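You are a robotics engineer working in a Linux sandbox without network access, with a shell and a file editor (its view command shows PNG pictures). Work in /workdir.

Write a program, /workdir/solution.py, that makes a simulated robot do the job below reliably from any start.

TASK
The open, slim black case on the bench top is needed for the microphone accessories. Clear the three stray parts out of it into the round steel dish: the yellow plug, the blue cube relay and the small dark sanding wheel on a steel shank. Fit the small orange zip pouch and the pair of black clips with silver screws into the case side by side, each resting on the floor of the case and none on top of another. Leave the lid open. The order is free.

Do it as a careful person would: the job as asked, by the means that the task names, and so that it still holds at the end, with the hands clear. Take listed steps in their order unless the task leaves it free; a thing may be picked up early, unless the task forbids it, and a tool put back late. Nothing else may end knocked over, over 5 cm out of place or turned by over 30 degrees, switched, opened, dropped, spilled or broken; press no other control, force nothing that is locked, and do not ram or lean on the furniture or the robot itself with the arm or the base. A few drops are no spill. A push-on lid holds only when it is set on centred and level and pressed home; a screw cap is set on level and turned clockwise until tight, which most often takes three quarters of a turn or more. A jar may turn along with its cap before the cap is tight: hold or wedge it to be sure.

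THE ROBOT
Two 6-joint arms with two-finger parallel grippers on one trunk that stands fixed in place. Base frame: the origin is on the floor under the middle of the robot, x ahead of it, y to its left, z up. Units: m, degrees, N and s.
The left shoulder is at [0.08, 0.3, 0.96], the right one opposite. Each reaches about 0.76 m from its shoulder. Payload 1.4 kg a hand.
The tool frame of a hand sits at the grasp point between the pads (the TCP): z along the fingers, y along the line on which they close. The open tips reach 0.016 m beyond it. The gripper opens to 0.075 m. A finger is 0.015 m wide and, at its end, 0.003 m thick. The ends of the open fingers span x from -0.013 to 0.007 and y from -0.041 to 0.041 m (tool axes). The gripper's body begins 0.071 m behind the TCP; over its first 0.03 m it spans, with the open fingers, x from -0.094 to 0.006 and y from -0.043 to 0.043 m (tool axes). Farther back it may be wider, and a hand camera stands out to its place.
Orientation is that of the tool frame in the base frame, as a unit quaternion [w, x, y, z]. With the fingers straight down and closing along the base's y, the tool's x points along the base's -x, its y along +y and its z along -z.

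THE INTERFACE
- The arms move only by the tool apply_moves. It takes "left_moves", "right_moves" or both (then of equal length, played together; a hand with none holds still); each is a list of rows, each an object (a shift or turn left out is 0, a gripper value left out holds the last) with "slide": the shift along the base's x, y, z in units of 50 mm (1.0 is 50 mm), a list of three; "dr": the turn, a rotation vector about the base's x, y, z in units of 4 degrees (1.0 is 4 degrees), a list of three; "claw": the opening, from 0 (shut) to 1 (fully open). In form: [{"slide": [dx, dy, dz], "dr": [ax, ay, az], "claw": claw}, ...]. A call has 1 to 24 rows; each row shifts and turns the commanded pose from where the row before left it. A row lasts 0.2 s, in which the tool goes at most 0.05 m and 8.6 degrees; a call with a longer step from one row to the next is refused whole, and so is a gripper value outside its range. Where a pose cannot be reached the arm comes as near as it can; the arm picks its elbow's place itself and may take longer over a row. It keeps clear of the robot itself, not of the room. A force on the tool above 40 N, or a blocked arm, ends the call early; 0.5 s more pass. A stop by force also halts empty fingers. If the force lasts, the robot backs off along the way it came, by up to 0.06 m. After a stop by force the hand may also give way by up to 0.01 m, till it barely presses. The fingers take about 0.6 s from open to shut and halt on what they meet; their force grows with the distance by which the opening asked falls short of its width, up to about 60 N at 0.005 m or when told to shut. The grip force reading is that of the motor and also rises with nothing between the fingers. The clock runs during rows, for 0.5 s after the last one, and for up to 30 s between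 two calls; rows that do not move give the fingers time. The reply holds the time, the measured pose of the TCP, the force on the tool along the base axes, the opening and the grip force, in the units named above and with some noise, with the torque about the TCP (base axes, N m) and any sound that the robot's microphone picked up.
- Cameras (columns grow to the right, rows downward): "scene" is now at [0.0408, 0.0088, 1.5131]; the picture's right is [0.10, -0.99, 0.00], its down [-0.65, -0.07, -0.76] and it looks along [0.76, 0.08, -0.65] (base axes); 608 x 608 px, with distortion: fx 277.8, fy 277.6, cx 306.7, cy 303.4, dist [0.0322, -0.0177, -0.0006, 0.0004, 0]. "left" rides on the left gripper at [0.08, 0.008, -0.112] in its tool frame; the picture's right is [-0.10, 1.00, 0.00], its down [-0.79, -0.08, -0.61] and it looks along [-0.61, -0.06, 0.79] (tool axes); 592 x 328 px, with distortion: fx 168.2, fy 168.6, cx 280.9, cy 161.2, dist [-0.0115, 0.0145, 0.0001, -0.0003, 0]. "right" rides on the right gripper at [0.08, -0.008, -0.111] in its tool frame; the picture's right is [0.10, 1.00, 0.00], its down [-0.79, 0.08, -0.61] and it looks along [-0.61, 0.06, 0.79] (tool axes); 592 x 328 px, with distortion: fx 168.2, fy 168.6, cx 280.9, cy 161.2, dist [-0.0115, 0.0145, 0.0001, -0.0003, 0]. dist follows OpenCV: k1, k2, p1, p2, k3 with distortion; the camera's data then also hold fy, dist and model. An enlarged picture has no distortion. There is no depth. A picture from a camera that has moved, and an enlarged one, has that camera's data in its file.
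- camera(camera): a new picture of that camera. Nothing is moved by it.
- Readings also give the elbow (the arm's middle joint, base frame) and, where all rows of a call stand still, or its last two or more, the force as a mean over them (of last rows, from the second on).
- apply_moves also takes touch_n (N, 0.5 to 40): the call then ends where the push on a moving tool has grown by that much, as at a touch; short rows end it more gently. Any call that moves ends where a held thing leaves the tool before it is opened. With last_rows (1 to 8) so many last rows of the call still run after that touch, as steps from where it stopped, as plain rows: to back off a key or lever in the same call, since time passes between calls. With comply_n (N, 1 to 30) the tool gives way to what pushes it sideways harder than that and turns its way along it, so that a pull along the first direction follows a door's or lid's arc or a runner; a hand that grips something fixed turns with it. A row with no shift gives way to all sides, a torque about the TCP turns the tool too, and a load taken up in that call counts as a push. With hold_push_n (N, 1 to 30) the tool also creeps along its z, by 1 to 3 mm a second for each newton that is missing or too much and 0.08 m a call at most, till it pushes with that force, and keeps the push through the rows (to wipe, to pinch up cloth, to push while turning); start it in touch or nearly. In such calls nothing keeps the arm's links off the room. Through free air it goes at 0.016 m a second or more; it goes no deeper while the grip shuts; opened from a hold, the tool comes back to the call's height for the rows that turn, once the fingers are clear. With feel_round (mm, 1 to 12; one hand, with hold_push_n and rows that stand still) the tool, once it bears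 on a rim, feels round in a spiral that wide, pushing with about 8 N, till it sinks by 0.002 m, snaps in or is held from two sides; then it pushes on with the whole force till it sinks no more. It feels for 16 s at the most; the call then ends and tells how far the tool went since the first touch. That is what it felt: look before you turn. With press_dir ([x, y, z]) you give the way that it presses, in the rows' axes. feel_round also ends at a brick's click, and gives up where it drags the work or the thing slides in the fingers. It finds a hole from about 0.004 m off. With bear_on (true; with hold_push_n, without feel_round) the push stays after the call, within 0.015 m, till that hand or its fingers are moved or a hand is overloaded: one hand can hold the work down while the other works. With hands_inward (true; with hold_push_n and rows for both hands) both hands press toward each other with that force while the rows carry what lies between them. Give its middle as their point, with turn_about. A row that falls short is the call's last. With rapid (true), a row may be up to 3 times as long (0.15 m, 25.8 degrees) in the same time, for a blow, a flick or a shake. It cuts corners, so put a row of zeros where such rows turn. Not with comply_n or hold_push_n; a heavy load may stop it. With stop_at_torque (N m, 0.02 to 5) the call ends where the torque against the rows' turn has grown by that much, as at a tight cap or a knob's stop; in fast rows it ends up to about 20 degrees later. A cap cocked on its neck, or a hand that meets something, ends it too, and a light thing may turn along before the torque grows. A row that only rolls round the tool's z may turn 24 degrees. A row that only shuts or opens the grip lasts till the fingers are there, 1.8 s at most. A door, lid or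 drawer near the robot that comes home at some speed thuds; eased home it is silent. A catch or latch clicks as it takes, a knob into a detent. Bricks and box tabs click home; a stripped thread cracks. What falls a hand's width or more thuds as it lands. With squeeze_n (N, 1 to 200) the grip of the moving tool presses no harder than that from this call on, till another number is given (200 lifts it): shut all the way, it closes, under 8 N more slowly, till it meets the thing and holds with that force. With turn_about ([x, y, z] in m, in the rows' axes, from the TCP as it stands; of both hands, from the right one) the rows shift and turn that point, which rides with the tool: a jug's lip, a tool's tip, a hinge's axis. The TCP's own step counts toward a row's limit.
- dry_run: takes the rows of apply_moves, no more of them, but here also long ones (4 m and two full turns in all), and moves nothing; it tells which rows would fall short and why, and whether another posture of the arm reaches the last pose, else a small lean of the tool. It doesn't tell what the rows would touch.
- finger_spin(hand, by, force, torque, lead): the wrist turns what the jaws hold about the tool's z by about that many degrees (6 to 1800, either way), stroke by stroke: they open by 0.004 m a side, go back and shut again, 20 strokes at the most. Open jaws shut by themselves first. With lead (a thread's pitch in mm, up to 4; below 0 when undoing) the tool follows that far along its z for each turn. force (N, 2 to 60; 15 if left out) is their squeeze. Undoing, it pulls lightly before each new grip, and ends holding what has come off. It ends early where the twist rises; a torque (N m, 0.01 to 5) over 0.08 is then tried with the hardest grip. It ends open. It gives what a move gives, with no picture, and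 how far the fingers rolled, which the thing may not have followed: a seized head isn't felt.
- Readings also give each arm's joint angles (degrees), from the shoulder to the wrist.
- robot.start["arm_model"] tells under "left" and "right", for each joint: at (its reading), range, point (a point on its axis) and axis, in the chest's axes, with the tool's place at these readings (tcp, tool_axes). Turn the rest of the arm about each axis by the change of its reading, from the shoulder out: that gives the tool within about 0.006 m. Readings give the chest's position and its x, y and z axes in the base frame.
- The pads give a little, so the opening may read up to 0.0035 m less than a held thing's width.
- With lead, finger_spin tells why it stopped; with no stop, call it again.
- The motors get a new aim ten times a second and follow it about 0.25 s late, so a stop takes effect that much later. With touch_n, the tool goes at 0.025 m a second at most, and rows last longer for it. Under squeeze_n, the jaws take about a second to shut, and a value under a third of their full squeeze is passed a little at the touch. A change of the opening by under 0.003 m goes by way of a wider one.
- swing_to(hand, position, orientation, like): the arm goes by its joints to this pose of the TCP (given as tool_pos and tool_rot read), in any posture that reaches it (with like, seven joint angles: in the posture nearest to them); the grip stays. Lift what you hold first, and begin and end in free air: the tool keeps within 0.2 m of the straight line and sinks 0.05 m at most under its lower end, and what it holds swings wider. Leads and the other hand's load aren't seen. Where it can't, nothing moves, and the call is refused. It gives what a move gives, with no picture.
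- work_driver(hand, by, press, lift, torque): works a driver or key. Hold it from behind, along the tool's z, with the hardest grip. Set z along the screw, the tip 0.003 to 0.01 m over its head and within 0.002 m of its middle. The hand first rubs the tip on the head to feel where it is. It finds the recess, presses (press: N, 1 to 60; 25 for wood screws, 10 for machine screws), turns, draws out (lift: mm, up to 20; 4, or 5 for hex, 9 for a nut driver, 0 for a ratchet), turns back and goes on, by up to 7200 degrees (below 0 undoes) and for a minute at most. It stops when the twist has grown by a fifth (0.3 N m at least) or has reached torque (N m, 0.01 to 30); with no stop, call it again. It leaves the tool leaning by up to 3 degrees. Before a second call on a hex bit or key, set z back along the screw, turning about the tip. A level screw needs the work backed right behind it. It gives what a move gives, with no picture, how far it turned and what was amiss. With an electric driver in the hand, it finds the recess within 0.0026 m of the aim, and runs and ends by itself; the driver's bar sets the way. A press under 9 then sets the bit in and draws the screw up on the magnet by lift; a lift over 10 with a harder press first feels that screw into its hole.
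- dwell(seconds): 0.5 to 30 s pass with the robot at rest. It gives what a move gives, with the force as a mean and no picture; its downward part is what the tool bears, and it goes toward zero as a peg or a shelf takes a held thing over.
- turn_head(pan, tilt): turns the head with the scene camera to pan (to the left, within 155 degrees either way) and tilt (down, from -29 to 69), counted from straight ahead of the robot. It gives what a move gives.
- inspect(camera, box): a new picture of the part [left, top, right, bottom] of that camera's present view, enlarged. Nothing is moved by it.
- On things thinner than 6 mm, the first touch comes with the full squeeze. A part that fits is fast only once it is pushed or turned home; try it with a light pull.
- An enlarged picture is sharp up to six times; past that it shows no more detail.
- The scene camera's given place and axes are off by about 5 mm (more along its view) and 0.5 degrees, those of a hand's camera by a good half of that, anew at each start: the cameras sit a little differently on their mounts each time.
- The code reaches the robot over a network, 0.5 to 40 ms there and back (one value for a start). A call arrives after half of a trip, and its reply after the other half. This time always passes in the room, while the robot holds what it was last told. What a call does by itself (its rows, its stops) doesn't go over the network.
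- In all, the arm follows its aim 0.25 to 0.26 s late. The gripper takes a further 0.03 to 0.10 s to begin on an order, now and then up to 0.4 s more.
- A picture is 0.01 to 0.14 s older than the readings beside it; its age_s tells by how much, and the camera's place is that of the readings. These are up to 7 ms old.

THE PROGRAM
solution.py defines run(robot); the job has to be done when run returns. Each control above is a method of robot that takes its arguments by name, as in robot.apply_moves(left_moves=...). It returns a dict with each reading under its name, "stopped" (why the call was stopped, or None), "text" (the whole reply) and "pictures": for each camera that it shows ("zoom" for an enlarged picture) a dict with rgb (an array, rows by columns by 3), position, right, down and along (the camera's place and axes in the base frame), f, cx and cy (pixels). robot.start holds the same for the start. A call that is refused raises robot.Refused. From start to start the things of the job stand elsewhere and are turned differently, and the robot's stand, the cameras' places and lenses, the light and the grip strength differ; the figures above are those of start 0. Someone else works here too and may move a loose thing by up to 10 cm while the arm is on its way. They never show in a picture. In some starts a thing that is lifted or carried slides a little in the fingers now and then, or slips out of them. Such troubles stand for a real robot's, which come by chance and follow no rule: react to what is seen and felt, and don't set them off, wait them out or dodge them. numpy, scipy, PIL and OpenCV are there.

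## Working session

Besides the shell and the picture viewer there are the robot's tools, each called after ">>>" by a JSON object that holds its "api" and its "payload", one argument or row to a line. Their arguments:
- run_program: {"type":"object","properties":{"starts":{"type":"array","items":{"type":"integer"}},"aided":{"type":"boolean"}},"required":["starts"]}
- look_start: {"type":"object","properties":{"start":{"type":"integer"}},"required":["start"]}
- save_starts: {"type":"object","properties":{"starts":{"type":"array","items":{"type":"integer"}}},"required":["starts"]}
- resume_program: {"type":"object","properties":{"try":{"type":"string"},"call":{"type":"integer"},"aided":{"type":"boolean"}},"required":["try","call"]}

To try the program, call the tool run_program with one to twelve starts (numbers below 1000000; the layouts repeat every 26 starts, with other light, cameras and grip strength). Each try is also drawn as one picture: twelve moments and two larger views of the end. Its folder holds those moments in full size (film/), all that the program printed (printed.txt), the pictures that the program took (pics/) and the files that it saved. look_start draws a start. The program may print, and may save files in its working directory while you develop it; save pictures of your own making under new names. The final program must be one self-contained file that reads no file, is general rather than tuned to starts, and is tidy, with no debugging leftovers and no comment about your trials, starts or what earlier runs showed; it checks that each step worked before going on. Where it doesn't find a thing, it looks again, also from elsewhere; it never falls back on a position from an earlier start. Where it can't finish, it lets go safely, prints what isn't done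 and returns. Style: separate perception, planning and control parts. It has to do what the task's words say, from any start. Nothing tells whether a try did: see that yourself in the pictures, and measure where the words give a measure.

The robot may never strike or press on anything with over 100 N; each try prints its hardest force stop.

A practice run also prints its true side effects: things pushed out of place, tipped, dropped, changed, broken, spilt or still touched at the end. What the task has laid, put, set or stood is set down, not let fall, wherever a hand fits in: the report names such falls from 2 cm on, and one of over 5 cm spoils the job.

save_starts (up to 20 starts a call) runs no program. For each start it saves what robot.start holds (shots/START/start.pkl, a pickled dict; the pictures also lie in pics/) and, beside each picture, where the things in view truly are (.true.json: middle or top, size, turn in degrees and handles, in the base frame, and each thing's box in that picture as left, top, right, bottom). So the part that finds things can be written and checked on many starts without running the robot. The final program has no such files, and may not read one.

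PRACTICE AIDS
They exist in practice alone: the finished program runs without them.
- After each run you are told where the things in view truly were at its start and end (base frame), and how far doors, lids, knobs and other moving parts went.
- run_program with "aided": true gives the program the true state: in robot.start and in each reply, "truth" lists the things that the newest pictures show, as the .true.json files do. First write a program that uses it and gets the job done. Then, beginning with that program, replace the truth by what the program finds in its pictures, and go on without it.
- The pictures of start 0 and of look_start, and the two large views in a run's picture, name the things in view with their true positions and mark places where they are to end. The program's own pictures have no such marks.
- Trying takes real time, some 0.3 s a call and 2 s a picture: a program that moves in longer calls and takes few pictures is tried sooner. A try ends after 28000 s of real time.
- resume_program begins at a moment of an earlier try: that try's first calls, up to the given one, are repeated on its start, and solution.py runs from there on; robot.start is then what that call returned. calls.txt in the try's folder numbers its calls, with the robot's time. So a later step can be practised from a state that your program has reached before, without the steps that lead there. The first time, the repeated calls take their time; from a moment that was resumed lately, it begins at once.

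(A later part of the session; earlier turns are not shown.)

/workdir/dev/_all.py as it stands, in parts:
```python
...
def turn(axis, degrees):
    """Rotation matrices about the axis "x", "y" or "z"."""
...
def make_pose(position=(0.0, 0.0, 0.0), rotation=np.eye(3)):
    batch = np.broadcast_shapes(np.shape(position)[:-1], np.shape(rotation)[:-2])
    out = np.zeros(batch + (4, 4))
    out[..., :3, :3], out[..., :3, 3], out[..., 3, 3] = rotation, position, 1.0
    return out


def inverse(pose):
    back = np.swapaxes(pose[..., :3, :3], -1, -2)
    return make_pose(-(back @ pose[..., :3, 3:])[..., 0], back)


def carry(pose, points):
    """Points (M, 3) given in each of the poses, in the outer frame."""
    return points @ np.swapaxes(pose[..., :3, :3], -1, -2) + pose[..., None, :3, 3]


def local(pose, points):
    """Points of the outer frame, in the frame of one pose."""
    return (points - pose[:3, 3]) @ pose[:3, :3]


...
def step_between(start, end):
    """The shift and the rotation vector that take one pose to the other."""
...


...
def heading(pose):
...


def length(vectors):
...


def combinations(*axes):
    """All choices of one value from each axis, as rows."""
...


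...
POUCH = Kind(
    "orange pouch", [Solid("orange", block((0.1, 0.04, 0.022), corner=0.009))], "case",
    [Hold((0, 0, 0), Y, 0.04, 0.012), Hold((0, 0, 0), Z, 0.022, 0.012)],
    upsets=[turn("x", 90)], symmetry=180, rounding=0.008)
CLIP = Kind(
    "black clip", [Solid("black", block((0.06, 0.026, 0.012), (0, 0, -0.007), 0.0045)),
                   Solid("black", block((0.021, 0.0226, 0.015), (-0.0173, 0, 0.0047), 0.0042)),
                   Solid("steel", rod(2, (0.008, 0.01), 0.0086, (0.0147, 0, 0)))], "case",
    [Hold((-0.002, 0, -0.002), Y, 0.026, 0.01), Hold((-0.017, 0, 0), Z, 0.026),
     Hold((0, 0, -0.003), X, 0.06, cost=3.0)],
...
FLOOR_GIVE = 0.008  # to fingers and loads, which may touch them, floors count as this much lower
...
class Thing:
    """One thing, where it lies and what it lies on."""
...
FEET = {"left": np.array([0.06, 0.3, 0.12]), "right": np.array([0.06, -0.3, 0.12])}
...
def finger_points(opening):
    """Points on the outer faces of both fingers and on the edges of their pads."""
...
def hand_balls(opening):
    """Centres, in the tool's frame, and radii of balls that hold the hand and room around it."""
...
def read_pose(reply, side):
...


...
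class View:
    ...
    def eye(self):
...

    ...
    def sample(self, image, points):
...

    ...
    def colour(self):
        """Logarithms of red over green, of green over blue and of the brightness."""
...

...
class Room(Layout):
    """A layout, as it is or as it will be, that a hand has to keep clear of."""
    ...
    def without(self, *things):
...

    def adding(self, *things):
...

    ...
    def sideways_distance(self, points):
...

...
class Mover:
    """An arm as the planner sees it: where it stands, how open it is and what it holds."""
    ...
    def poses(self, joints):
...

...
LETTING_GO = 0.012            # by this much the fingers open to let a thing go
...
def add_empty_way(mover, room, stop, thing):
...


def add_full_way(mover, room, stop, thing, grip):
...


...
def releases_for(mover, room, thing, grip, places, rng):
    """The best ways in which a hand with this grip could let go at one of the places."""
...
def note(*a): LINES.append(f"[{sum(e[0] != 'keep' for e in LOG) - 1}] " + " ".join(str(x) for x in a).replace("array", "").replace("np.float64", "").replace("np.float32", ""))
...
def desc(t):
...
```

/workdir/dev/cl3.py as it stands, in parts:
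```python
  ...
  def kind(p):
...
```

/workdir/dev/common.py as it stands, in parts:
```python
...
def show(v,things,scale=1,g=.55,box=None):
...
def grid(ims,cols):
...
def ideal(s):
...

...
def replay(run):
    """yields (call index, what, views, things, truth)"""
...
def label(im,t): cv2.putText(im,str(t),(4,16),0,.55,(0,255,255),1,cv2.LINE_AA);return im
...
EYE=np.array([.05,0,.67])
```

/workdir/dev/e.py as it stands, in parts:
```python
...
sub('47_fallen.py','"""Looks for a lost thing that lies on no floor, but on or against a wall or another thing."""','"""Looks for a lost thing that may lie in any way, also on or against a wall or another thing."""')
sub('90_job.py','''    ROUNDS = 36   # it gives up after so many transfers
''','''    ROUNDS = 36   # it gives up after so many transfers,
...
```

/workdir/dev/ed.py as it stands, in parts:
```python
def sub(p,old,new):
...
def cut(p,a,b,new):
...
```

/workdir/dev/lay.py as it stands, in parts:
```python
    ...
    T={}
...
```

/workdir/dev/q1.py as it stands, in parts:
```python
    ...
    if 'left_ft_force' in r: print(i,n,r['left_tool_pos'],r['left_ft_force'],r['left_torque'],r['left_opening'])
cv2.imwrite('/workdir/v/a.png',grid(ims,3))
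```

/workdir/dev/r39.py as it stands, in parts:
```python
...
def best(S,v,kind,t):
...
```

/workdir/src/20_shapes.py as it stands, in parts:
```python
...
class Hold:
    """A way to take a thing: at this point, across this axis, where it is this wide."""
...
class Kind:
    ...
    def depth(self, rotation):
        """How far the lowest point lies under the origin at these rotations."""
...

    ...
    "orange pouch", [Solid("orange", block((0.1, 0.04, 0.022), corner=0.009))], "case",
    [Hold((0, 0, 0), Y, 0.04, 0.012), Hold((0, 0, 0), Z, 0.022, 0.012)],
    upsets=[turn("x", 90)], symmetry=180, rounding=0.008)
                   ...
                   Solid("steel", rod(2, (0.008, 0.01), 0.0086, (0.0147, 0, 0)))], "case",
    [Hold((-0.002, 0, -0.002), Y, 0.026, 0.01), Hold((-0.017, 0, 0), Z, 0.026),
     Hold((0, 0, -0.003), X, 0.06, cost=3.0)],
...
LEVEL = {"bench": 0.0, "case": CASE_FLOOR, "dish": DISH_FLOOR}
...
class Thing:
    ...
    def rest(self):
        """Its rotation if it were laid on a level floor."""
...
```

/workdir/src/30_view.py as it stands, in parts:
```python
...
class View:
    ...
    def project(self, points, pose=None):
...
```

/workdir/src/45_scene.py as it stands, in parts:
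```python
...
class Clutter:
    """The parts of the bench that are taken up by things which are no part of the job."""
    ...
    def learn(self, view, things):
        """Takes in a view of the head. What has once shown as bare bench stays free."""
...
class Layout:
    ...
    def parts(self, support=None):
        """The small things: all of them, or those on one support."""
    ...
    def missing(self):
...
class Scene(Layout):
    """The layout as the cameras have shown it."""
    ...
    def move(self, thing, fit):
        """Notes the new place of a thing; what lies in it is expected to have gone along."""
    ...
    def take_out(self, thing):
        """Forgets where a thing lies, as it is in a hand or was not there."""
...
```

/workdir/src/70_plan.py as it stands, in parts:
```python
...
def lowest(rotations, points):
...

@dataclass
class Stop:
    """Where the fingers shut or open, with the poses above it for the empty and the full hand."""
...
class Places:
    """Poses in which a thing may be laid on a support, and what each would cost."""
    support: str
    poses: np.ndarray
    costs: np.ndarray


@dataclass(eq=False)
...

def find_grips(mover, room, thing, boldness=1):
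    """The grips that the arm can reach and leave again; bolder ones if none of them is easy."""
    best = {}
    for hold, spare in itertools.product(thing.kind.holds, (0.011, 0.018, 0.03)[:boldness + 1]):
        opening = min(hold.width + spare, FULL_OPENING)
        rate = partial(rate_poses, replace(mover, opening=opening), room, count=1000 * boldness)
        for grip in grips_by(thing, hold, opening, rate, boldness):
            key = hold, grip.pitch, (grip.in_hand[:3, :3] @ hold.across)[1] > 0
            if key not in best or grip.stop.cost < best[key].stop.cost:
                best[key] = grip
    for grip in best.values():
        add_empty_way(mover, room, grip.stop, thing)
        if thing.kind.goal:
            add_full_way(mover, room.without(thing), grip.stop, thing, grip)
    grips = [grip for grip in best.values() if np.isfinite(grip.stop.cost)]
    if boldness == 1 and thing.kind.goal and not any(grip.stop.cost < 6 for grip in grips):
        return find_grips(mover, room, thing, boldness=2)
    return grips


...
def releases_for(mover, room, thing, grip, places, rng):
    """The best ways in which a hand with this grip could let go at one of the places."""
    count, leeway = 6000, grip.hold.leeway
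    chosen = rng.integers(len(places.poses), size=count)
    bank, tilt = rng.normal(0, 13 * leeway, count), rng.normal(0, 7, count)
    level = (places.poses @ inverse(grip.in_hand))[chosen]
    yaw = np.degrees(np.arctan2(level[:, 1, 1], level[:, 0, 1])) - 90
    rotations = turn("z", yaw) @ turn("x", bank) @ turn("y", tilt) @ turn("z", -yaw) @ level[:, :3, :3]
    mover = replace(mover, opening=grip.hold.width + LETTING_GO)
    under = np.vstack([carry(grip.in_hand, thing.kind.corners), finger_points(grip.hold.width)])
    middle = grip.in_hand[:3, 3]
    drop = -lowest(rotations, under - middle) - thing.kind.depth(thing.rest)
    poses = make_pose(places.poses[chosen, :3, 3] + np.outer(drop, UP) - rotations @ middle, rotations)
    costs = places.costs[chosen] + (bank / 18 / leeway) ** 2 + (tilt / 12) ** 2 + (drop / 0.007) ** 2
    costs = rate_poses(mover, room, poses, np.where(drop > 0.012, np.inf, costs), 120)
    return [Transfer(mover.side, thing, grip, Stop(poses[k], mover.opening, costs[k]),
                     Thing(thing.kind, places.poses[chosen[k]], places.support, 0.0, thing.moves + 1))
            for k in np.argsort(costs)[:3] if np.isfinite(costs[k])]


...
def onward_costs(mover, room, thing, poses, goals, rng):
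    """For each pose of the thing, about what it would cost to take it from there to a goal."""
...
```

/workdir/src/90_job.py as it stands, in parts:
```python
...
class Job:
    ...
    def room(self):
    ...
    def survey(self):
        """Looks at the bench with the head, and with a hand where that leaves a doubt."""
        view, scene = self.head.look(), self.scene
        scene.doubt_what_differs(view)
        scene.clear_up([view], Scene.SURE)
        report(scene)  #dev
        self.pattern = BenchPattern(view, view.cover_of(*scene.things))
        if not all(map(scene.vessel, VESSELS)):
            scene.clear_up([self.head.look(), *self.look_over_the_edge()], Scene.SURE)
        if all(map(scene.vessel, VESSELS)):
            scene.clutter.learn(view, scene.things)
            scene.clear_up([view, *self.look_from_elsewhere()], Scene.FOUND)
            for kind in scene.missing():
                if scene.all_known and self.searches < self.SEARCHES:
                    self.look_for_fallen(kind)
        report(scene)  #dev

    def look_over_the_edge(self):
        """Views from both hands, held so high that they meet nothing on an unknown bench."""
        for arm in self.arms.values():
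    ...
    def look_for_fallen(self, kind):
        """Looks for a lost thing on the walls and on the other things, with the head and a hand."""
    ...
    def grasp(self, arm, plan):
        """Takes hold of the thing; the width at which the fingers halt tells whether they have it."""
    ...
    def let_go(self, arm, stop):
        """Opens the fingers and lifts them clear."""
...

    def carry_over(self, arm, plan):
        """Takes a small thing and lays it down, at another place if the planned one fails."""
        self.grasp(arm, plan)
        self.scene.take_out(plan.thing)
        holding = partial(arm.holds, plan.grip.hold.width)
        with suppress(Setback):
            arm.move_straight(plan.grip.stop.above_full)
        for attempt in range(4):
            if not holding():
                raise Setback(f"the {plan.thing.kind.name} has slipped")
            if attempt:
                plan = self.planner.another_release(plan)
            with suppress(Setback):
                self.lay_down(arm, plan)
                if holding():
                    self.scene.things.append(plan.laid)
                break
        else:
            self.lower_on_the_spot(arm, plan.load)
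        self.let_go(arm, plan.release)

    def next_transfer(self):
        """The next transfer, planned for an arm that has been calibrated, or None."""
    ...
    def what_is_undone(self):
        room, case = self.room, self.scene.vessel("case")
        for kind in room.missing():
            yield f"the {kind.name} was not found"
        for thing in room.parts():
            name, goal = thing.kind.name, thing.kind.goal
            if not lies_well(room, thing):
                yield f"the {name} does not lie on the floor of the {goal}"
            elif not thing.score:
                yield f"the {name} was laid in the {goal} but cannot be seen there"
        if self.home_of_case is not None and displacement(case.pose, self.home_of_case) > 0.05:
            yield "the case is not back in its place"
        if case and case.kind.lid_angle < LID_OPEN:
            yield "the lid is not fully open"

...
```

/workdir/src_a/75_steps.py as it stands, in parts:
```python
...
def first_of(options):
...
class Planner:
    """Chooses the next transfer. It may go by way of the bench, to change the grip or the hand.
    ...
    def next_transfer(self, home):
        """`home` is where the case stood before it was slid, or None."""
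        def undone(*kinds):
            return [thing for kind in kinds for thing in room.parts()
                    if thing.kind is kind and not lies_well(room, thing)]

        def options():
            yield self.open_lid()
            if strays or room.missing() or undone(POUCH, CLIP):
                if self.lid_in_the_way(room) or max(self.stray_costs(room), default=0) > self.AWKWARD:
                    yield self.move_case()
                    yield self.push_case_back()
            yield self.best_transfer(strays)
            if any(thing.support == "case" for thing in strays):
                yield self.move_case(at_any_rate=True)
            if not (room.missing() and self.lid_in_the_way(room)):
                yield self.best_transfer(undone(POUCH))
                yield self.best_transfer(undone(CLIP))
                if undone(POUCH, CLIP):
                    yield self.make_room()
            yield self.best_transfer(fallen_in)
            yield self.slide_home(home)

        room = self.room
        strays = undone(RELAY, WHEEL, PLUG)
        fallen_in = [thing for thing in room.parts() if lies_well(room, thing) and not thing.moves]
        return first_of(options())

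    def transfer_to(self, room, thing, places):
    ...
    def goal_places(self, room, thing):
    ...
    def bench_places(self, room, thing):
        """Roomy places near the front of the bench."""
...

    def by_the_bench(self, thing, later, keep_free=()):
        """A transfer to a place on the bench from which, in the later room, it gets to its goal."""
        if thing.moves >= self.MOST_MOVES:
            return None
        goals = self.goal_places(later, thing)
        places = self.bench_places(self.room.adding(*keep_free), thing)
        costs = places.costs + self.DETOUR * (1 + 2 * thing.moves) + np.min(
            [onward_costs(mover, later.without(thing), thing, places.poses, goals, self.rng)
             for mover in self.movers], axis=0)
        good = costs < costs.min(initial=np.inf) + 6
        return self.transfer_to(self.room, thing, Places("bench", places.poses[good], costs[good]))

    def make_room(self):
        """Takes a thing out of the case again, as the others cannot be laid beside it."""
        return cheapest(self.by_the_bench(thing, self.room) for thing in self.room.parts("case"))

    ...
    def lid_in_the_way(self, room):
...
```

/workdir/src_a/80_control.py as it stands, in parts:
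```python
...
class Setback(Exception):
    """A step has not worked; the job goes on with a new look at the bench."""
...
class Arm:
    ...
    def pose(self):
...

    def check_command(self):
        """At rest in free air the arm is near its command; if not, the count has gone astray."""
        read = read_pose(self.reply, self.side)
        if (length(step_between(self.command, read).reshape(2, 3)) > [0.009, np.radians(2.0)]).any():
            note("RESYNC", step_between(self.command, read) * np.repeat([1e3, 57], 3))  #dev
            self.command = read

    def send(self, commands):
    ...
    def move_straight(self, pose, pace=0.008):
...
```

```bash
cd /workdir && cat > dev/q3.py <<'E'
from common import *
ims=[]
for run,calls in (('019_start12',range(190,225)),('019_start16',range(180,186)),('019_start16',range(272,282)),('019_start4',range(246,256))):
    for i,w,vs,sc in replay(run):
        if i in calls and w in('scene','check'):
            P=[t for t in sc if t.kind is POUCH]
            if not P: continue
            v=vs[0] if w=='check' else vs[-1]
            px=v.project(carry(P[0].pose,POUCH.corners));c=px.mean(0);h=np.ptp(px,axis=0).max()*.7
            ims.append(label(show(v,[],300/(2*h),.7,box=(c[0]-h,c[1]-h,c[0]+h,c[1]+h)),f'{run[-2:]} {i} {w}'))
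cv2.imwrite('/workdir/v/a.png',grid(ims[:18],6))
E
cd dev && timeout 500 python3 q3.py; cd ..; cat src/30_view.py | sed -n 1,125p
```

```text
# ======================================================================================
# Perception: pictures
# ======================================================================================

def disk(radius):
    return cv2.getStructuringElement(cv2.MORPH_ELLIPSE, (2 * radius + 1, 2 * radius + 1))


def grown(mask, radius):
    """The mask widened by so many pixels, or narrowed if the radius is below zero."""
    change = cv2.dilate if radius >= 0 else cv2.erode
    return change(mask.astype(np.uint8), disk(abs(radius))) > 0


def blurred(image, sigma):
    return cv2.GaussianBlur(image.astype(np.float32), (0, 0), sigma)


def masked_blur(image, mask, sigma):
    return blurred(image * mask, sigma) / (blurred(mask, sigma) + 1e-4)


def pick(image, pixels):
    """The image's values at these pixels (..., 2); 0 outside it."""
    count, row = pixels.size // 2, 1024
    table = np.zeros((count // row + 1, row, 2), np.float32)
    table.reshape(-1, 2)[:count] = pixels.reshape(-1, 2)
    values = cv2.remap(np.asarray(image, np.float32), table, None, cv2.INTER_LINEAR)
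    return values.reshape(table.size // 2, -1)[:count].reshape(pixels.shape[:-1] + image.shape[2:])


def ramp(value, no, yes):
    """0 at `no`, 1 at `yes`, even in between."""
    return np.clip((value - no) / (yes - no), 0.0, 1.0)


class View:
    """A picture with its camera's lens and pose."""

    def __init__(self, picture):
        axes = np.array([picture["right"], picture["down"], picture["along"]]).T
        self.rgb = np.asarray(picture["rgb"])
        self.pose = make_pose(np.array(picture["position"]) - BENCH_ORIGIN,
                              Rotation.from_matrix(axes).as_matrix())
        self.focal = np.array([picture["f"], picture.get("fy", picture["f"])])
        self.centre = np.array([picture["cx"], picture["cy"]])
        self.distortion = np.array(picture.get("dist", np.zeros(5)), float)
        self.hidden = None  # the pixels that the robot covers or that lie off the bench
        self.softened = {}

    def join(self, other):
        """Widens this enlarged picture to the right by an overlapping one."""
        scale = self.focal[0] / other.focal[0]
        corner = self.centre - scale * other.centre
        height, width = self.size
        size = (int(corner[0] + scale * other.size[1]) - 1, height)
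        whole = cv2.warpAffine(other.rgb, np.column_stack([scale * np.eye(2), corner]), size,
                               flags=cv2.INTER_CUBIC, borderMode=cv2.BORDER_REPLICATE)
        seam = min(int((corner[0] + width) / 2), width)
        whole[:, :seam] = self.rgb[:, :seam]
        self.rgb = whole

    @property
    def size(self):
        return self.rgb.shape[:2]

    @property
    def eye(self):
        return self.pose[:3, 3]

    def project(self, points, pose=None):
        seen = local(self.pose if pose is None else pose, points)
        depth = np.maximum(seen[..., 2], 0.005)
        x, y = seen[..., 0] / depth, seen[..., 1] / depth
        if self.distortion.any():
            k1, k2, p1, p2 = self.distortion[:4]
            x, y = np.clip(x, -20, 20), np.clip(y, -20, 20)
            r = np.minimum(x * x + y * y, 5.0)
            gain = 1 + r * (k1 + r * k2) + 2 * (p1 * y + p2 * x)
            x, y = x * gain + p2 * r, y * gain + p1 * r
        (fx, fy), (cx, cy) = self.focal, self.centre
        return np.stack([x * fx + cx, y * fy + cy], axis=-1)

    def lens_rays(self, pixels):
        """The rays of these pixels in the camera's frame, with a depth of one."""
        matrix = np.array([[self.focal[0], 0, self.centre[0]],
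                           [0, self.focal[1], self.centre[1]], [0, 0, 1]])
        flat = cv2.undistortPoints(np.array(pixels, float).reshape(-1, 1, 2), matrix,
                                   self.distortion).reshape(np.shape(pixels))
        return np.concatenate([flat, np.ones_like(flat[..., :1])], axis=-1)

    @cached_property
    def all_rays(self):
        height, width = self.size
        return self.lens_rays(np.dstack(np.meshgrid(np.arange(width), np.arange(height))))

    def on_level(self, lens_rays, level=0.0, pose=None):
        """Where these rays meet the level plane at that height."""
        pose = self.pose if pose is None else pose
        rays = lens_rays @ pose[:3, :3].T
        return pose[:3, 3] + rays * (level - pose[2, 3]) / np.minimum(rays[..., 2:], -1e-3)

    def cover(self, *corner_sets):
        """The pixels that these convex pieces cover."""
        mask = np.zeros(self.size, np.uint8)
        for corners in corner_sets:
            ahead = corners[local(self.pose, corners)[:, 2] > 0.01]
            if len(ahead) > 2:
                outline = cv2.convexHull(self.project(ahead).round().astype(np.int32))
                cv2.fillConvexPoly(mask, outline, 1)
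        return mask > 0

    def cover_of(self, *things):
        return self.cover(*[carry(t.pose, t.kind.corners) for t in things if t.kind.goal],
                          *[carry(t.pose, solid.corners) for t in things if not t.kind.goal
                            for solid in t.kind.solids])

    def sample(self, image, points):
        return pick(image, self.project(points))

    @cached_property
    def colour(self):
        """Logarithms of red over green, of green over blue and of the brightness."""
        red, green, blue = np.moveaxis(np.log(blurred(self.rgb, 0.8) + 10.0), -1, 0)
        return red - green, green - blue, (red + green) / 2
```

View /workdir/v/a.png

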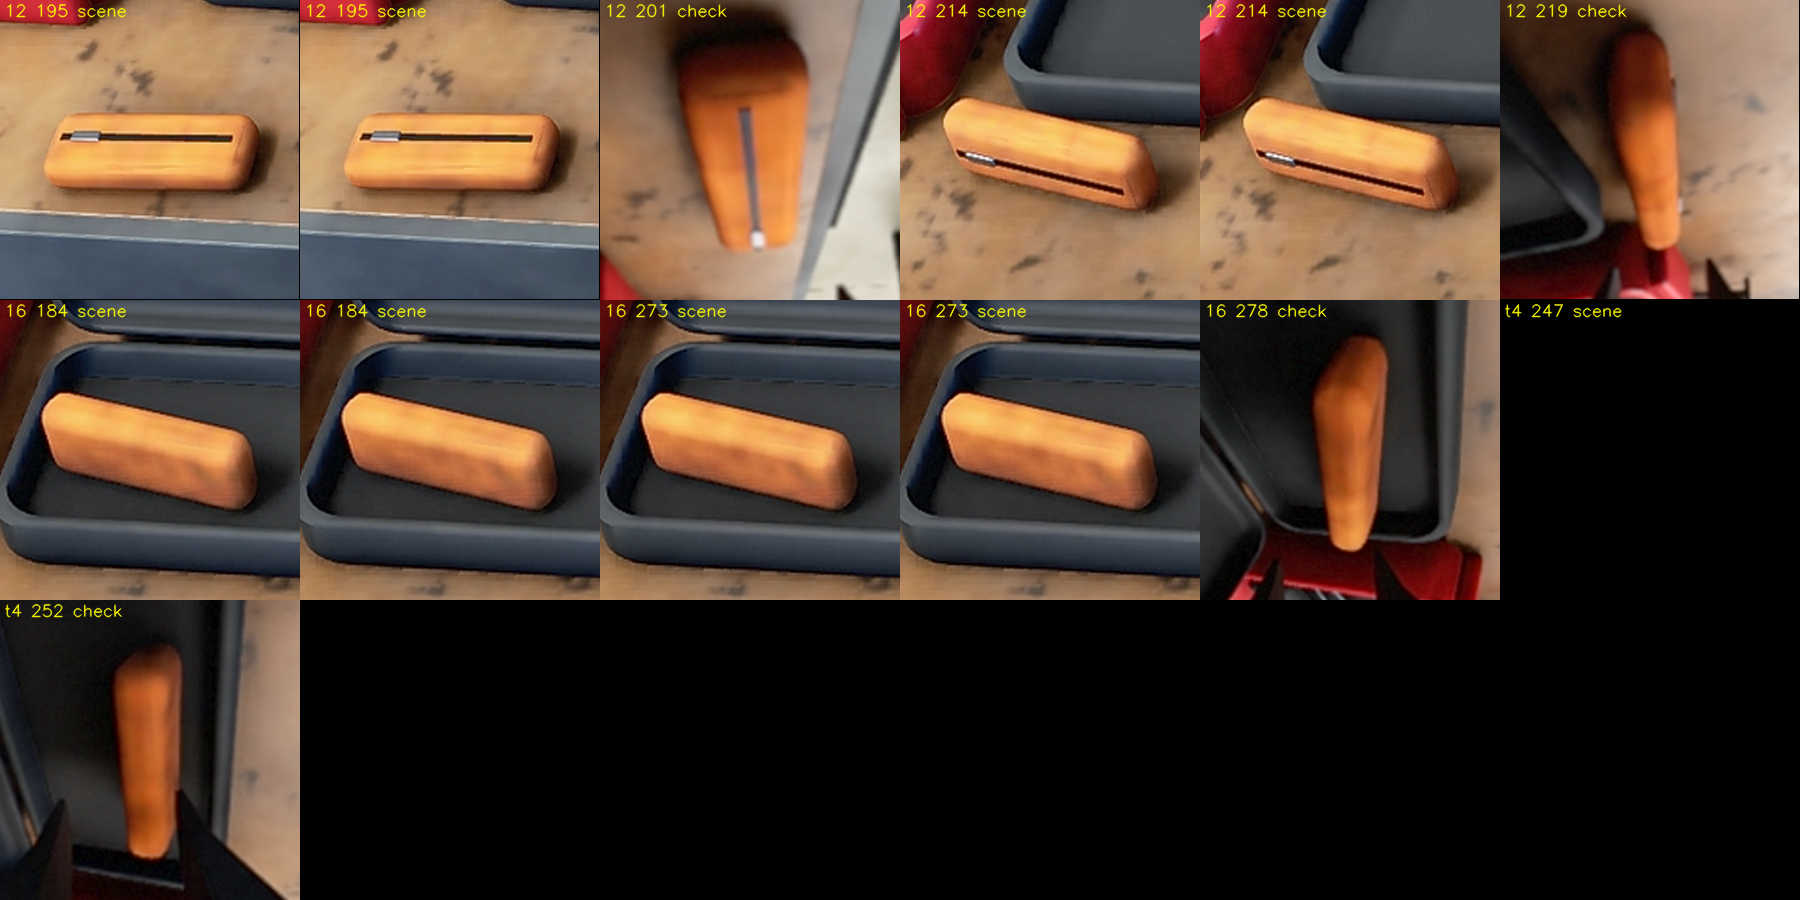

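```bash
cd /workdir && for r in 013_start22 018_start1059 018_start22 018_start36; do echo == $r; grep -B2 -A1 "STOP" runs/$r/notes.txt | cut -c1-130; done | head -90; cat dev/ed.py; cat dev/plan1.py; cat dev/par.sh
```

```text
== 013_start22
[351]    settle 1 miss [-0.9 -0.8 -5.6] lead [ 0.9 -5.1 -0. ] bent 0.5 elbow 32.0
[352]    fix None
[357] STOP [22.5  1.8] None None
[357]    settle 2 miss [-1.9 -0.3 -9.8] lead [ -3.6  -4.  -11. ] bent 1.8 elbow 35.0
--
[383]    settle 1 miss [-0.1 -0.7 -6.1] lead [ 1.2 -2.6  0. ] bent 0.3 elbow 36.0
[384]    fix (([-6. ,  6.2,  7.8]), ([2.5, 3.6, 3.6]))
[387] STOP [29.4  4.2] None None
[387]    settle 0 miss [-14.1   0.5 -26.6] lead [-0. -0.  2.] bent 4.3 elbow 46.0
== 018_start1059
[126]    settle 4 miss [-1.3  0.1 -3.6] lead [-6.6 -0.8 -9.6] bent 1.7 elbow 37.0
[126]    opening 36.8 of 40.0 26.3
[127] STOP [20.6  2.9] None None
[131]    clear case 0.65 0.65 bench [-1.4 -0.8]
== 018_start22
[337]    fix (([-0.9,  1.2, -1.4]), ([0.3, 0.1, 0.2]))
[345]    settle 4 miss [-1.6  0.3 -2.3] lead [ 2.  -4.2 -7. ] bent 0.5 elbow 69.0
[346] STOP [20.8  4.2] None None
[346]    opening 0.0 of 26.0 10.1
--
[366]    settle 0 miss [ 0.9 -1.6 -3.8] lead [0. 0. 0.] bent 0.6 elbow 34.0
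[367]    fix None
[370] STOP [20.3  2.5] None None
[370]    settle 0 miss [ -3.6  -1.6 -21.2] lead [-0.  0.  2.] bent 2.5 elbow 36.0
--
[432]    fix (([ 0.5,  0.5, -0. ]), ([0.4, 0.2, 0.2]))
[434]    again black clip [((0.09), 12)] 0.24 44
[435] STOP [26.4  3.1] None None
[435]    settle 0 miss [ -5.8   0.9 -24.9] lead [0. 0. 0.] bent 3.1 elbow 31.0
--
[462]    settle 1 miss [-1.7 -0.2 -4.5] lead [ 1.9 -2.7 -0. ] bent 1.0 elbow 26.0
[463]    fix (([0.3, 0.3, 0.3]), ([0.5, 0.2, 0.2]))
[466] STOP [29.9  3.9] None None
[466]    settle 0 miss [ -7.9  -0.7 -27.9] lead [0. 0. 0.] bent 3.9 elbow 31.0
[466] SETBACK the fingers do not get to the black clip
[467] STOP [3.1 1.9] None ke that pose from this posture; short by 0.005 m and 0.0 deg
[469] RESYNC [ 1.4  2.5 -9.1  0.7 -0.2 -0.1]
--
[475]    settle 1 miss [-1.7  0.4 -3.3] lead [ 3.3 -1.7  0. ] bent 0.6 elbow 58.0
[476]    fix (([ 0.2,  0.1, -0.3]), ([0.4, 0.2, 0.2]))
[479] STOP [26.1  4. ] None None
[479]    settle 0 miss [ -7.3   3.8 -23.7] lead [0. 0. 0.] bent 4.0 elbow 56.0
--
[510]    fix (([-3.2,  3.1,  5.4]), ([0.8, 1.1, 1.2]))
[512]    again case [((0.26), 11)] 0.0 774
[513] STOP [22.6  3.3] None None
[513]    settle 0 miss [ -6.    3.  -22.7] lead [-0. -0.  2.] bent 3.3 elbow 53.0
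--
[517]    fix None
[519]    again case [((0.3), 11)] 0.0 774
[520] STOP [25.6  4.6] None None
[520]    settle 0 miss [-13.2   4.  -22.3] lead [-0.  0.  2.] bent 4.6 elbow 49.0
== 018_start36
[238]    settle 0 miss [ 1.1 -2.5 -2.1] lead [ 0. -0.  0.] bent 0.6 elbow 35.0
[239]    fix (([-0.3,  0.1, -0.2]), ([0.4, 0.3, 0.7]))
[245] STOP [20.8  2.9] None None
[245]    settle 3 miss [-4.5  3.9 -6.2] lead [-1.7  7.7 -9.7] bent 3.0 elbow 32.0
def sub(p,old,new):
    p='/workdir/src/'+p;s=open(p).read();assert s.count(old)==1,(p,old,s.count(old));open(p,'w').write(s.replace(old,new))
def cut(p,a,b,new):
    p='/workdir/src/'+p;s=open(p).read();i=s.index(a);j=s.index(b,i) if b else len(s);open(p,'w').write(s[:i]+new+s[j:])
from common import *
rng=np.random.default_rng(0)
for s in map(int,sys.argv[1:]):
    S=real(s) if s in S5 else ideal(s);t0=time.time();o='';home=None;LINES.clear();c=S.things[0];o=f'{c.position[:2]} {heading(c.pose):.0f}'
    for _ in range(18):
        t=Planner([Mover(k,make_pose()) for k in FEET],Room(S.things,S.clutter),EYE,rng).next_transfer(home)
        if t is None: break
        o+=' | '+(desc(t) if t.cost>(10 if t.laid.support=="bench" else 7) or not t.thing.kind.goal else f'{t.thing.kind.name[-5:]}>{t.laid.support[0]} {t.side[0]}{t.cost:.0f}')
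        if not t.thing.kind.goal:
            home=t.thing.pose if home is None else home;S.move(t.thing,t.laid);o+=f' h{heading(c.pose):.0f}'
        else: S.things.remove(t.thing);S.things.append(t.laid)
    R=Room(S.things,S.clutter)
    pickle.dump(([plain(t) for t in S.things],home),open(f'sc/fin{s}.pkl','wb'))
    print(s,f'{time.time()-t0:.0f}s','UNDONE',[t.kind.name for t in S.parts() if not lies_well(R,t)],o,LINES[:1],flush=True)
#!/bin/bash
# par.sh script args... : one process per arg, two at a time
export OMP_NUM_THREADS=1 OPENBLAS_NUM_THREADS=1; s=$1; shift; cd /workdir/dev
printf "%s\n" "$@" | xargs -P2 -n1 timeout 560 python3 $s
```

```bash
cd /workdir && cp -r src src_b && cat > dev/e50.py <<'E'
from ed import *
# closing stroke
sub('70_plan.py','''def find_grips(mover, room, thing, boldness=1):''','''def shuts_freely(room, grip):
    """Whether the fingers meet nothing of the room on their way to the thing."""
    stroke = np.vstack([finger_points(opening) for opening
                        in np.linspace(grip.hold.width, grip.stop.opening, 5)])
    return room.sideways_distance(carry(grip.stop.pose, stroke)).min() > 0


def find_grips(mover, room, thing, boldness=1):''')
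sub('70_plan.py','''            if key not in best or grip.stop.cost < best[key].stop.cost:
                best[key] = grip
''','''            better = key not in best or grip.stop.cost < best[key].stop.cost
            if better and shuts_freely(room.without(thing), grip):
                best[key] = grip
''')
# lift guard
sub('80_control.py','''    def check_command(self):
        """At rest in free air the arm is near its command; if not, the count has gone astray."""
        read = read_pose(self.reply, self.side)
        if (length(step_between(self.command, read).reshape(2, 3)) > [0.009, np.radians(2.0)]).any():
            note("RESYNC", step_between(self.command, read) * np.repeat([1e3, 57], 3))  #dev
            self.command = read
''','''    def trails_by(self, metres, degrees):
        """Whether the arm is farther from its command than this, in its place or in its turn."""
        lag = step_between(self.command, read_pose(self.reply, self.side))
        return (length(lag.reshape(2, 3)) > [metres, np.radians(degrees)]).any()

    def check_command(self):
        """At rest in free air the arm is near its command; if not, the count has gone astray."""
        if self.trails_by(0.009, 2.0):
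            note("RESYNC", step_between(self.command, read_pose(self.reply, self.side)) * np.repeat([1e3, 57], 3))  #dev
            self.command = read_pose(self.reply, self.side)
''')
sub('90_job.py','''    def carry_over(self, arm, plan):
        """Takes a small thing and lays it down, at another place if the planned one fails."""
        self.grasp(arm, plan)
        self.scene.take_out(plan.thing)
        holding = partial(arm.holds, plan.grip.hold.width)
        with suppress(Setback):
            arm.move_straight(plan.grip.stop.above_full)
''','''    def lift(self, arm, plan):
        """Lifts the held thing, but puts it back if more than its weight holds the arm down."""
        stop = plan.grip.stop
        with suppress(Setback):
            arm.move_straight(stop.above_full)
        if arm.trails_by(0.025, 4.5):
            self.mishaps.append(stop.pose)
            with suppress(Setback):
                arm.move_straight(stop.pose)
            self.let_go(arm, stop)
            raise Setback(f"the {plan.thing.kind.name} is caught on something")

    def carry_over(self, arm, plan):
        """Takes a small thing and lays it down, at another place if the planned one fails."""
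        self.grasp(arm, plan)
        self.lift(arm, plan)
        self.scene.take_out(plan.thing)
        holding = partial(arm.holds, plan.grip.hold.width)
''')
# setting upright
sub('20_shapes.py','''Hold((0, 0, 0), Z, 0.022, 0.012)],''','''Hold((0, 0, 0), Z, 0.022, 0.012, bite=0.005)],''')
sub('20_shapes.py','''Hold((-0.017, 0, 0), Z, 0.026),''','''Hold((-0.017, 0, 0), Z, 0.026, bite=0.005),''')
sub('20_shapes.py','''    @property
    def level(self):''','''    @property
    def roll(self):
        """90 or -90 degrees if it lies on its side, else 0."""
        return 90 * round(self.rest[2, 1])

    @property
    def level(self):''')
sub('70_plan.py','''    poses: np.ndarray
    costs: np.ndarray
''','''    poses: np.ndarray
    costs: np.ndarray
    leeway: float = 1.0  # how freely it may be let go at a slant to these poses
''')
sub('70_plan.py','''6000, grip.hold.leeway
''','''6000, grip.hold.leeway * places.leeway
''')
sub('70_plan.py','''    drop = -lowest(rotations, under - middle) - thing.kind.depth(thing.rest)
''','''    drop = LEVEL[places.support] - lowest(rotations, under - middle) - places.poses[chosen, 2, 3]
''')
cut('75_steps.py','''    def by_the_bench(self''','''    def make_room''','''    def stopovers(self, thing, later, keep_free=()):
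        """Places on the bench from which, in the later room, the thing gets to its goal."""
        goals = self.goal_places(later, thing)
        places = self.bench_places(self.room.adding(*keep_free), thing)
        costs = places.costs + self.DETOUR * (1 + 2 * thing.moves) + np.min(
            [onward_costs(mover, later.without(thing), thing, places.poses, goals, self.rng)
             for mover in self.movers], axis=0)
        good = costs < costs.min(initial=np.inf) + 6
        return Places("bench", places.poses[good], costs[good])

    def by_the_bench(self, thing, later, keep_free=()):
        """A transfer to a stopover, unless the thing has made detours enough."""
        if thing.moves >= self.MOST_MOVES:
            return None
        return self.transfer_to(self.room, thing, self.stopovers(thing, later, keep_free))

    def set_upright(self, thing):
        """A transfer that lets a thing on its side go so far aslant that it settles on its bottom."""
        back, slant = make_pose(rotation=turn("x", thing.roll * np.array([-1.0, 0.4])))
        places = self.stopovers(replace(thing, pose=thing.pose @ back), self.room.without(thing))
        transfer = self.transfer_to(self.room, thing,
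                                    replace(places, poses=places.poses @ slant, leeway=0.15))
        if transfer:
            transfer.laid.pose = transfer.laid.pose @ inverse(slant)
        return transfer

''')
sub('75_steps.py','''            if not (room.missing() and self.lid_in_the_way(room)):
''','''            if not (room.missing() and self.lid_in_the_way(room)):
                yield from map(self.set_upright, tipped)
''')
sub('75_steps.py','''        return first_of(options())
''','''        tipped = [thing for thing in room.parts() if thing.kind.goal == "case" and thing.roll
                  and thing.moves <= self.MOST_MOVES]
        return first_of(options())
''')
sub('45_scene.py','''@dataclass
class Layout:''','''def zip_on_top(view, pose):
    """The pose of the pouch with its z toward the zip, which shows as a dark line on one face."""
    facing = np.sign(local(pose, view.eye)[2])
    face = combinations(np.linspace(-0.02, 0.02, 9), np.linspace(-0.011, 0.011, 23), [0.011 * facing])
    shades = view.sample(view.colour[2], carry(pose, face)).reshape(9, 23).mean(axis=0)
    darker = (np.minimum(shades[:-10], shades[10:]) - shades[5:-5]).max()
    note("   zip", darker)  #dev
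    return pose if (darker > 0.25) == (facing > 0) else pose @ make_pose(rotation=turn("x", 180))


@dataclass
class Layout:''')
sub('90_job.py','''                    self.look_for_fallen(kind)
''','''                    self.look_for_fallen(kind)
        for thing in scene.parts():
            if thing.kind is POUCH and thing.roll:
                thing.pose = zip_on_top(view, thing.pose)
''')
sub('90_job.py','''            elif not thing.score:
                yield f"the {name} was laid''','''            elif goal == "case" and thing.rest[2, 2] < 0.5:
                yield f"the {name} lies in the case but is tipped over"
            elif not thing.score:
                yield f"the {name} was laid''')
E
cd dev && python3 e50.py && cat > q4.py <<'E'
from common import *
rng=np.random.default_rng(0)
run,call=sys.argv[1].split(':');call=int(call);C=Clutter()
for i,w,vs,sc in replay(run):
    if w=='scene':
        if len(sc)==8: C.learn(vs[-1],sc)
        if i==call: break
v=vs[-1];P=[t for t in sc if t.kind is POUCH][0];P.pose=zip_on_top(v,P.pose);print(run,LINES,P.pose[:3,2],P.roll)
S=Scene(sc,C)
for _ in range(5):
    t0=time.time();t=Planner([Mover(k,make_pose()) for k in FEET],Room(S.things,S.clutter),EYE,rng).next_transfer(None)
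    if t is None: break
    print(run,desc(t),t.laid.pose[2],(t.release.pose@t.grip.in_hand)[2],round(time.time()-t0))
    if not t.thing.kind.goal: S.move(t.thing,t.laid)
    else: S.things.remove(t.thing);S.things.append(t.laid)
E
./par.sh q4.py 019_start12:214 019_start16:184 019_start4:122 019_start4:247
```

```text
019_start12 ['[-1]    zip 1.4259775'] [-0.97  0.22 -0.  ] -90
019_start12 pouch>case(673,187) l 1.0+2.5 [b-0 t45 w22|b5 t45] [-0.   -1.    0.    0.03] [-0.01 -1.    0.1   0.03] 3
019_start12  clip>case(677,343) l 0.6+0.9 [b0 t35 w26|b1 t39] [0.   0.   1.   0.03] [0.08 0.02 1.   0.03] 3
019_start12  clip>case(667,298) l 0.6+0.7 [b0 t35 w26|b-1 t36] [0.   0.   1.   0.03] [ 0.01 -0.01  1.    0.03] 3
019_start12 relay>dish(603,-65) r 3.6+2.5 [b-5 t25 w28|b6 t33] [0.   0.   1.   0.03] [-0.11  0.12  0.99  0.03] 3
019_start12 wheel>dish(582,-95) r 3.6+3.0 [b10 t41 w22|b17 t40] [0.   0.   1.   0.03] [-0.05  0.3   0.95  0.03] 2
019_start16 ['[-1]    zip -0.015748024'] [ 0.97 -0.24  0.  ] 90
019_start16  clip>case(661,187) l 0.8+1.7 [b0 t40 w26|b4 t40] [0.   0.   1.   0.03] [0.   0.07 1.   0.03] 4
019_start16  clip>case(657,134) l 1.4+2.3 [b5 t35 w26|b-2 t40] [0.   0.   1.   0.03] [-0.08  0.04  1.    0.03] 4
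019_start16 relay>dish(564,-61) l 1.5+1.8 [b-5 t40 w28|b5 t42] [0.   0.   1.   0.03] [0.04 0.09 1.   0.03] 3
019_start16  plug>dish(615,-100) r 3.3+1.0 [b5 t40 w26|b-1 t41] [0.   0.   1.   0.02] [-0.01  0.01  1.    0.02] 3
019_start16 wheel>dish(603,-67) r 2.0+1.5 [b0 t40 w22|b-2 t37] [0.   0.   1.   0.03] [-0.05 -0.03  1.    0.03] 3
019_start4 ['[-1]    zip -0.07456398'] [ 1.   -0.05  0.  ] 90
019_start4  clip>case(647,104) l 0.8+1.4 [b0 t40 w26|b-1 t43] [0.   0.   1.   0.03] [-0.05  0.01  1.    0.03] 3
019_start4  clip>case(651,152) l 0.6+1.1 [b0 t35 w26|b-2 t38] [0.   0.   1.   0.03] [-0.06  0.03  1.    0.03] 4
019_start4 relay>dish(576,-91) r 4.0+1.6 [b-5 t25 w28|b-3 t26] [0.   0.   1.   0.03] [ 0.02 -0.04  1.    0.03] 2
019_start4  plug>dish(600,-25) r 2.1+1.4 [b5 t35 w26|b-0 t38] [0.   0.   1.   0.02] [-0.05  0.01  1.    0.02] 3
019_start4 wheel>dish(558,-52) r 1.7+2.7 [b0 t35 w22|b-4 t30] [0.   0.   1.   0.03] [-0.09 -0.07  0.99  0.03] 3
019_start4 ['[-1]    zip 0.0'] [ 1.   -0.05  0.  ] 90
019_start4  plug>dish(594,-25) r 2.1+1.7 [b5 t35 w26|b-5 t36] [0.   0.   1.   0.02] [-0.01  0.08  1.    0.02] 3
019_start4  clip>case(641,104) l 1.5+1.0 [b0 t40 w26|b6 t40] [0.   0.   1.   0.03] [ 0.01 -0.11  0.99  0.03] 4
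019_start4 wheel>dish(621,-70) r 3.2+3.6 [b0 t40 w22|b-9 t42] [0.   0.   1.   0.03] [ 0.03 -0.15  0.99  0.03] 2
019_start4  clip>case(642,149) l 1.1+1.1 [b0 t35 w26|b-2 t37] [0.   0.   1.   0.03] [ 0.04 -0.04  1.    0.03] 3
019_start4 relay>dish(588,-85) l 2.1+2.7 [b0 t45 w28|b-8 t51] [0.   0.   1.   0.03] [-0.14 -0.09  0.99  0.03] 4
```

```bash
cd /workdir/dev && cat > q5.py <<'E'
from common import *
rng=np.random.default_rng(0)
S=ideal(12);R=Room(S.things[:2],S.clutter);m=Mover('left',make_pose())
for kind in (POUCH,CLIP):
    P=Thing(kind,make_pose((.53,.1,kind.depth(turn('x',90))),turn('z',90)@turn('x',90)))
    G=find_grips(m,R.adding(P),P)
    print(kind.name,len(G))
    for g in G[::4]:
        o=[]
        for sl in (36,45,50):
            Rt=turn('z',90)@turn('x',sl);T=make_pose((0,0,0),Rt)@inverse(g.in_hand)
            under=np.vstack([carry(g.in_hand,kind.corners),finger_points(g.hold.width)])
            h=-carry(T,under)[:,2].min();c,r=hand_balls(g.hold.width+LETTING_GO);z=carry(T,c)[:,2]+h-r+np.where(r<.002,FLOOR_GIVE,0)
            o.append(f'{sl}: drop {1e3*(h-kind.depth(np.eye(3))):.0f} clear {z.min()*1e3:.0f} at {c[z.argmin()]*1e3}')
        print(g.hold.width,g.pitch,round(g.stop.cost,1),*o)
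E
python3 q5.py
```

```text
orange pouch 28
0.022 -50.0 3.1 36: drop 6 clear -7 at [  88.    0. -122.] 45: drop 7 clear -3 at [  88.    0. -122.] 50: drop 8 clear -2 at [  88.    0. -122.]
0.022 -30.0 0.4 36: drop 6 clear 4 at [  7. -20.  16.] 45: drop 7 clear 6 at [  7. -20.  16.] 50: drop 8 clear 8 at [  7. -20.  16.]
0.022 -10.0 0.6 36: drop 6 clear 5 at [  7. -20.  16.] 45: drop 7 clear 8 at [  7. -20.  16.] 50: drop 8 clear 9 at [  7. -20.  16.]
0.022 10.0 2.6 36: drop 6 clear 5 at [ -7. -20.  16.] 45: drop 7 clear 8 at [ -7. -20.  16.] 50: drop 8 clear 9 at [ -7. -20.  16.]
0.022 -40.0 7.3 36: drop 6 clear 4 at [ 7. 20. 16.] 45: drop 7 clear 6 at [ 7. 20. 16.] 50: drop 8 clear 7 at [ 7. 20. 16.]
0.022 15.0 0.1 36: drop 6 clear 2 at [-94.  42. -60.] 45: drop 7 clear 7 at [-7. 20. 16.] 50: drop 8 clear 9 at [-7. 20. 16.]
0.022 35.0 0.5 36: drop 15 clear -12 at [-94.  42. -60.] 45: drop 11 clear -11 at [-94.  42. -60.] 50: drop 9 clear -11 at [-94.  42. -60.]
black clip 41
0.026 -45.0 1.0 36: drop 5 clear 2 at [  7. -44. -60.] 45: drop 5 clear 4 at [  7. -22.  16.] 50: drop 4 clear 4 at [  7. -22.  16.]
0.026 -25.0 0.3 36: drop 5 clear 3 at [  7. -22.  16.] 45: drop 4 clear 4 at [  7. -22.  16.] 50: drop 3 clear 4 at [  7. -22.  16.]
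0.026 -5.0 1.0 36: drop 3 clear 3 at [  7. -22.  16.] 45: drop 4 clear 5 at [  7. -22.  16.] 50: drop 3 clear 6 at [  7. -22.  16.]
0.026 15.0 5.0 36: drop 3 clear 0 at [-94. -44. -60.] 45: drop 4 clear 5 at [ -7. -22.  16.] 50: drop 3 clear 6 at [ -7. -22.  16.]
0.026 -35.0 6.0 36: drop 4 clear 3 at [ 7. 22. 16.] 45: drop 4 clear 4 at [ 7. 22. 16.] 50: drop 3 clear 5 at [ 7. 22. 16.]
0.026 -5.0 1.2 36: drop 3 clear 3 at [ 7. 22. 16.] 45: drop 4 clear 5 at [ 7. 22. 16.] 50: drop 3 clear 6 at [ 7. 22. 16.]
0.026 15.0 0.1 36: drop 4 clear 0 at [-94.  44. -60.] 45: drop 4 clear 4 at [-7. 22. 16.] 50: drop 3 clear 5 at [-7. 22. 16.]
0.026 35.0 0.5 36: drop 15 clear -12 at [-94.  44. -60.] 45: drop 11 clear -11 at [-94.  44. -60.] 50: drop 8 clear -11 at [-94.  44. -60.]
0.06 -45.0 4.0 36: drop 9 clear -124 at [  88.    0. -122.] 45: drop 4 clear -109 at [  88.    0. -122.] 50: drop 3 clear -97 at [  88.    0. -122.]
0.06 -25.0 3.3 36: drop 3 clear -83 at [  88.    0. -122.] 45: drop 4 clear -60 at [  88.    0. -122.] 50: drop 3 clear -46 at [  88.    0. -122.]
0.06 -5.0 6.9 36: drop 3 clear -27 at [  88.    0. -122.] 45: drop 4 clear -2 at [  88.    0. -122.] 50: drop 3 clear 12 at [  88.    0. -122.]
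```

```bash
cd /workdir/dev && cat > q6.py <<'E'
from common import *
rng=np.random.default_rng(0)
S=ideal(12);m=Mover('left',make_pose())
for kind in (POUCH,CLIP):
  for roll in (90,-90):
    P=Thing(kind,make_pose((.53,.1,kind.depth(turn('x',90))),turn('z',90)@turn('x',roll)))
    R=Room(S.things[:2]+[P],S.clutter);pl=Planner([Mover(k,make_pose()) for k in FEET],R,EYE,rng)
    back, slant = make_pose(rotation=turn("x", P.roll * np.array([-1.0, 0.4])))
    places = pl.stopovers(replace(P, pose=P.pose @ back), R.without(P));print(kind.name,roll,len(places.poses),np.histogram(heading(places.poses),12,(-180,180))[0])
    places=replace(places, poses=places.poses @ slant, leeway=0.15)
    for m in pl.movers:
        G=find_grips(m,R,P);T=[t for g in G for t in releases_for(m,R.without(P),P,g,places,rng)];print(m.side,len(G),len(T),sorted(round(t.cost,1) for t in T)[:5])
        for t in sorted(T,key=cost_of)[:3]:
            add_empty_way(m,R.without(P).adding(t.laid),t.release,t.laid);a=t.cost;add_full_way(m,R.without(P),t.release,t.laid,t.grip);print(desc(t),a,t.cost)
    t=pl.set_upright(P);print('=>',t and desc(t))
E
python3 q6.py
```

```text
orange pouch 90 591 [30 31 78 76 49 27 34 34 76 94 37 25]
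left 28 64 [np.float64(7.9), np.float64(7.9), np.float64(8.0), np.float64(8.0), np.float64(8.1)]
pouch>bench(528,238) l 0.1+inf [b-0 t15 w22|b-53 t54] inf inf
pouch>bench(536,226) l 0.1+inf [b-0 t15 w22|b-54 t54] inf inf
pouch>bench(513,258) l 0.1+inf [b-0 t15 w22|b-54 t55] inf inf
right 19 55 [np.float64(11.3), np.float64(11.4), np.float64(11.4), np.float64(12.2), np.float64(12.3)]
pouch>bench(524,240) r 3.2+inf [b-15 t38 w22|b-54 t60] inf inf
pouch>bench(533,241) r 3.2+inf [b-15 t38 w22|b-54 t61] inf inf
pouch>bench(509,225) r 3.2+inf [b-15 t38 w22|b-54 t60] inf inf
=> None
orange pouch -90 558 [28 24 78 85 35 24 26 38 58 80 51 31]
left 28 64 [np.float64(8.0), np.float64(8.0), np.float64(8.0), np.float64(8.1), np.float64(8.1)]
pouch>bench(513,244) l 0.1+inf [b0 t15 w22|b54 t55] inf inf
pouch>bench(542,233) l 0.1+inf [b0 t15 w22|b54 t55] inf inf
pouch>bench(530,242) l 0.1+inf [b0 t15 w22|b54 t55] inf inf
right 19 57 [np.float64(11.4), np.float64(11.5), np.float64(11.6), np.float64(12.4), np.float64(12.5)]
pouch>bench(526,211) r 3.2+inf [b-15 t38 w22|b54 t59] inf inf
pouch>bench(529,208) r 3.2+inf [b-15 t38 w22|b53 t60] inf inf
pouch>bench(524,196) r 3.2+inf [b-15 t38 w22|b54 t60] inf inf
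=> None
black clip 90 941 [59 71 83 95 76 86 85 65 99 92 67 63]
left 41 114 [np.float64(5.8), np.float64(5.9), np.float64(5.9), np.float64(5.9), np.float64(5.9)]
 clip>bench(555,179) l 0.3+inf [b5 t16 w26|b54 t58] inf inf
 clip>bench(529,203) l 0.7+5.7 [b-5 t5 w26|b-53 t53] 6.382536751853522 6.4302498748719685
 clip>bench(539,246) l 0.2+inf [b-0 t10 w26|b-52 t54] inf inf
right 21 54 [np.float64(8.6), np.float64(8.6), np.float64(8.6), np.float64(8.7), np.float64(8.7)]
 clip>bench(544,200) r 3.2+inf [b-15 t33 w26|b-54 t57] inf inf
 clip>bench(538,235) r 3.2+inf [b-15 t33 w26|b-54 t57] inf inf
 clip>bench(538,235) r 3.2+inf [b-15 t33 w26|b-53 t56] inf inf
=>  clip>bench(547,199) l 0.6+5.7 [b-0 t5 w26|b-54 t54]
black clip -90 933 [ 70  61  99 104  66  71  67  65 102  94  67  67]
left 39 112 [np.float64(5.6), np.float64(5.7), np.float64(5.7), np.float64(5.7), np.float64(5.7)]
 clip>bench(535,197) l 0.3+inf [b5 t16 w26|b-54 t57] inf inf
 clip>bench(535,197) l 0.3+inf [b5 t16 w26|b-53 t58] inf inf
 clip>bench(545,191) l 0.7+inf [b-5 t5 w26|b54 t54] inf inf
right 21 63 [np.float64(8.2), np.float64(8.2), np.float64(8.3), np.float64(8.3), np.float64(8.3)]
 clip>bench(537,189) r 3.0+inf [b-15 t33 w26|b54 t57] inf inf
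 clip>bench(519,226) r 3.0+inf [b-15 t33 w26|b54 t56] inf inf
 clip>bench(509,184) r 3.0+inf [b-15 t33 w26|b53 t56] inf inf
=>  clip>bench(534,256) l 0.2+6.1 [b0 t10 w26|b54 t55]
```

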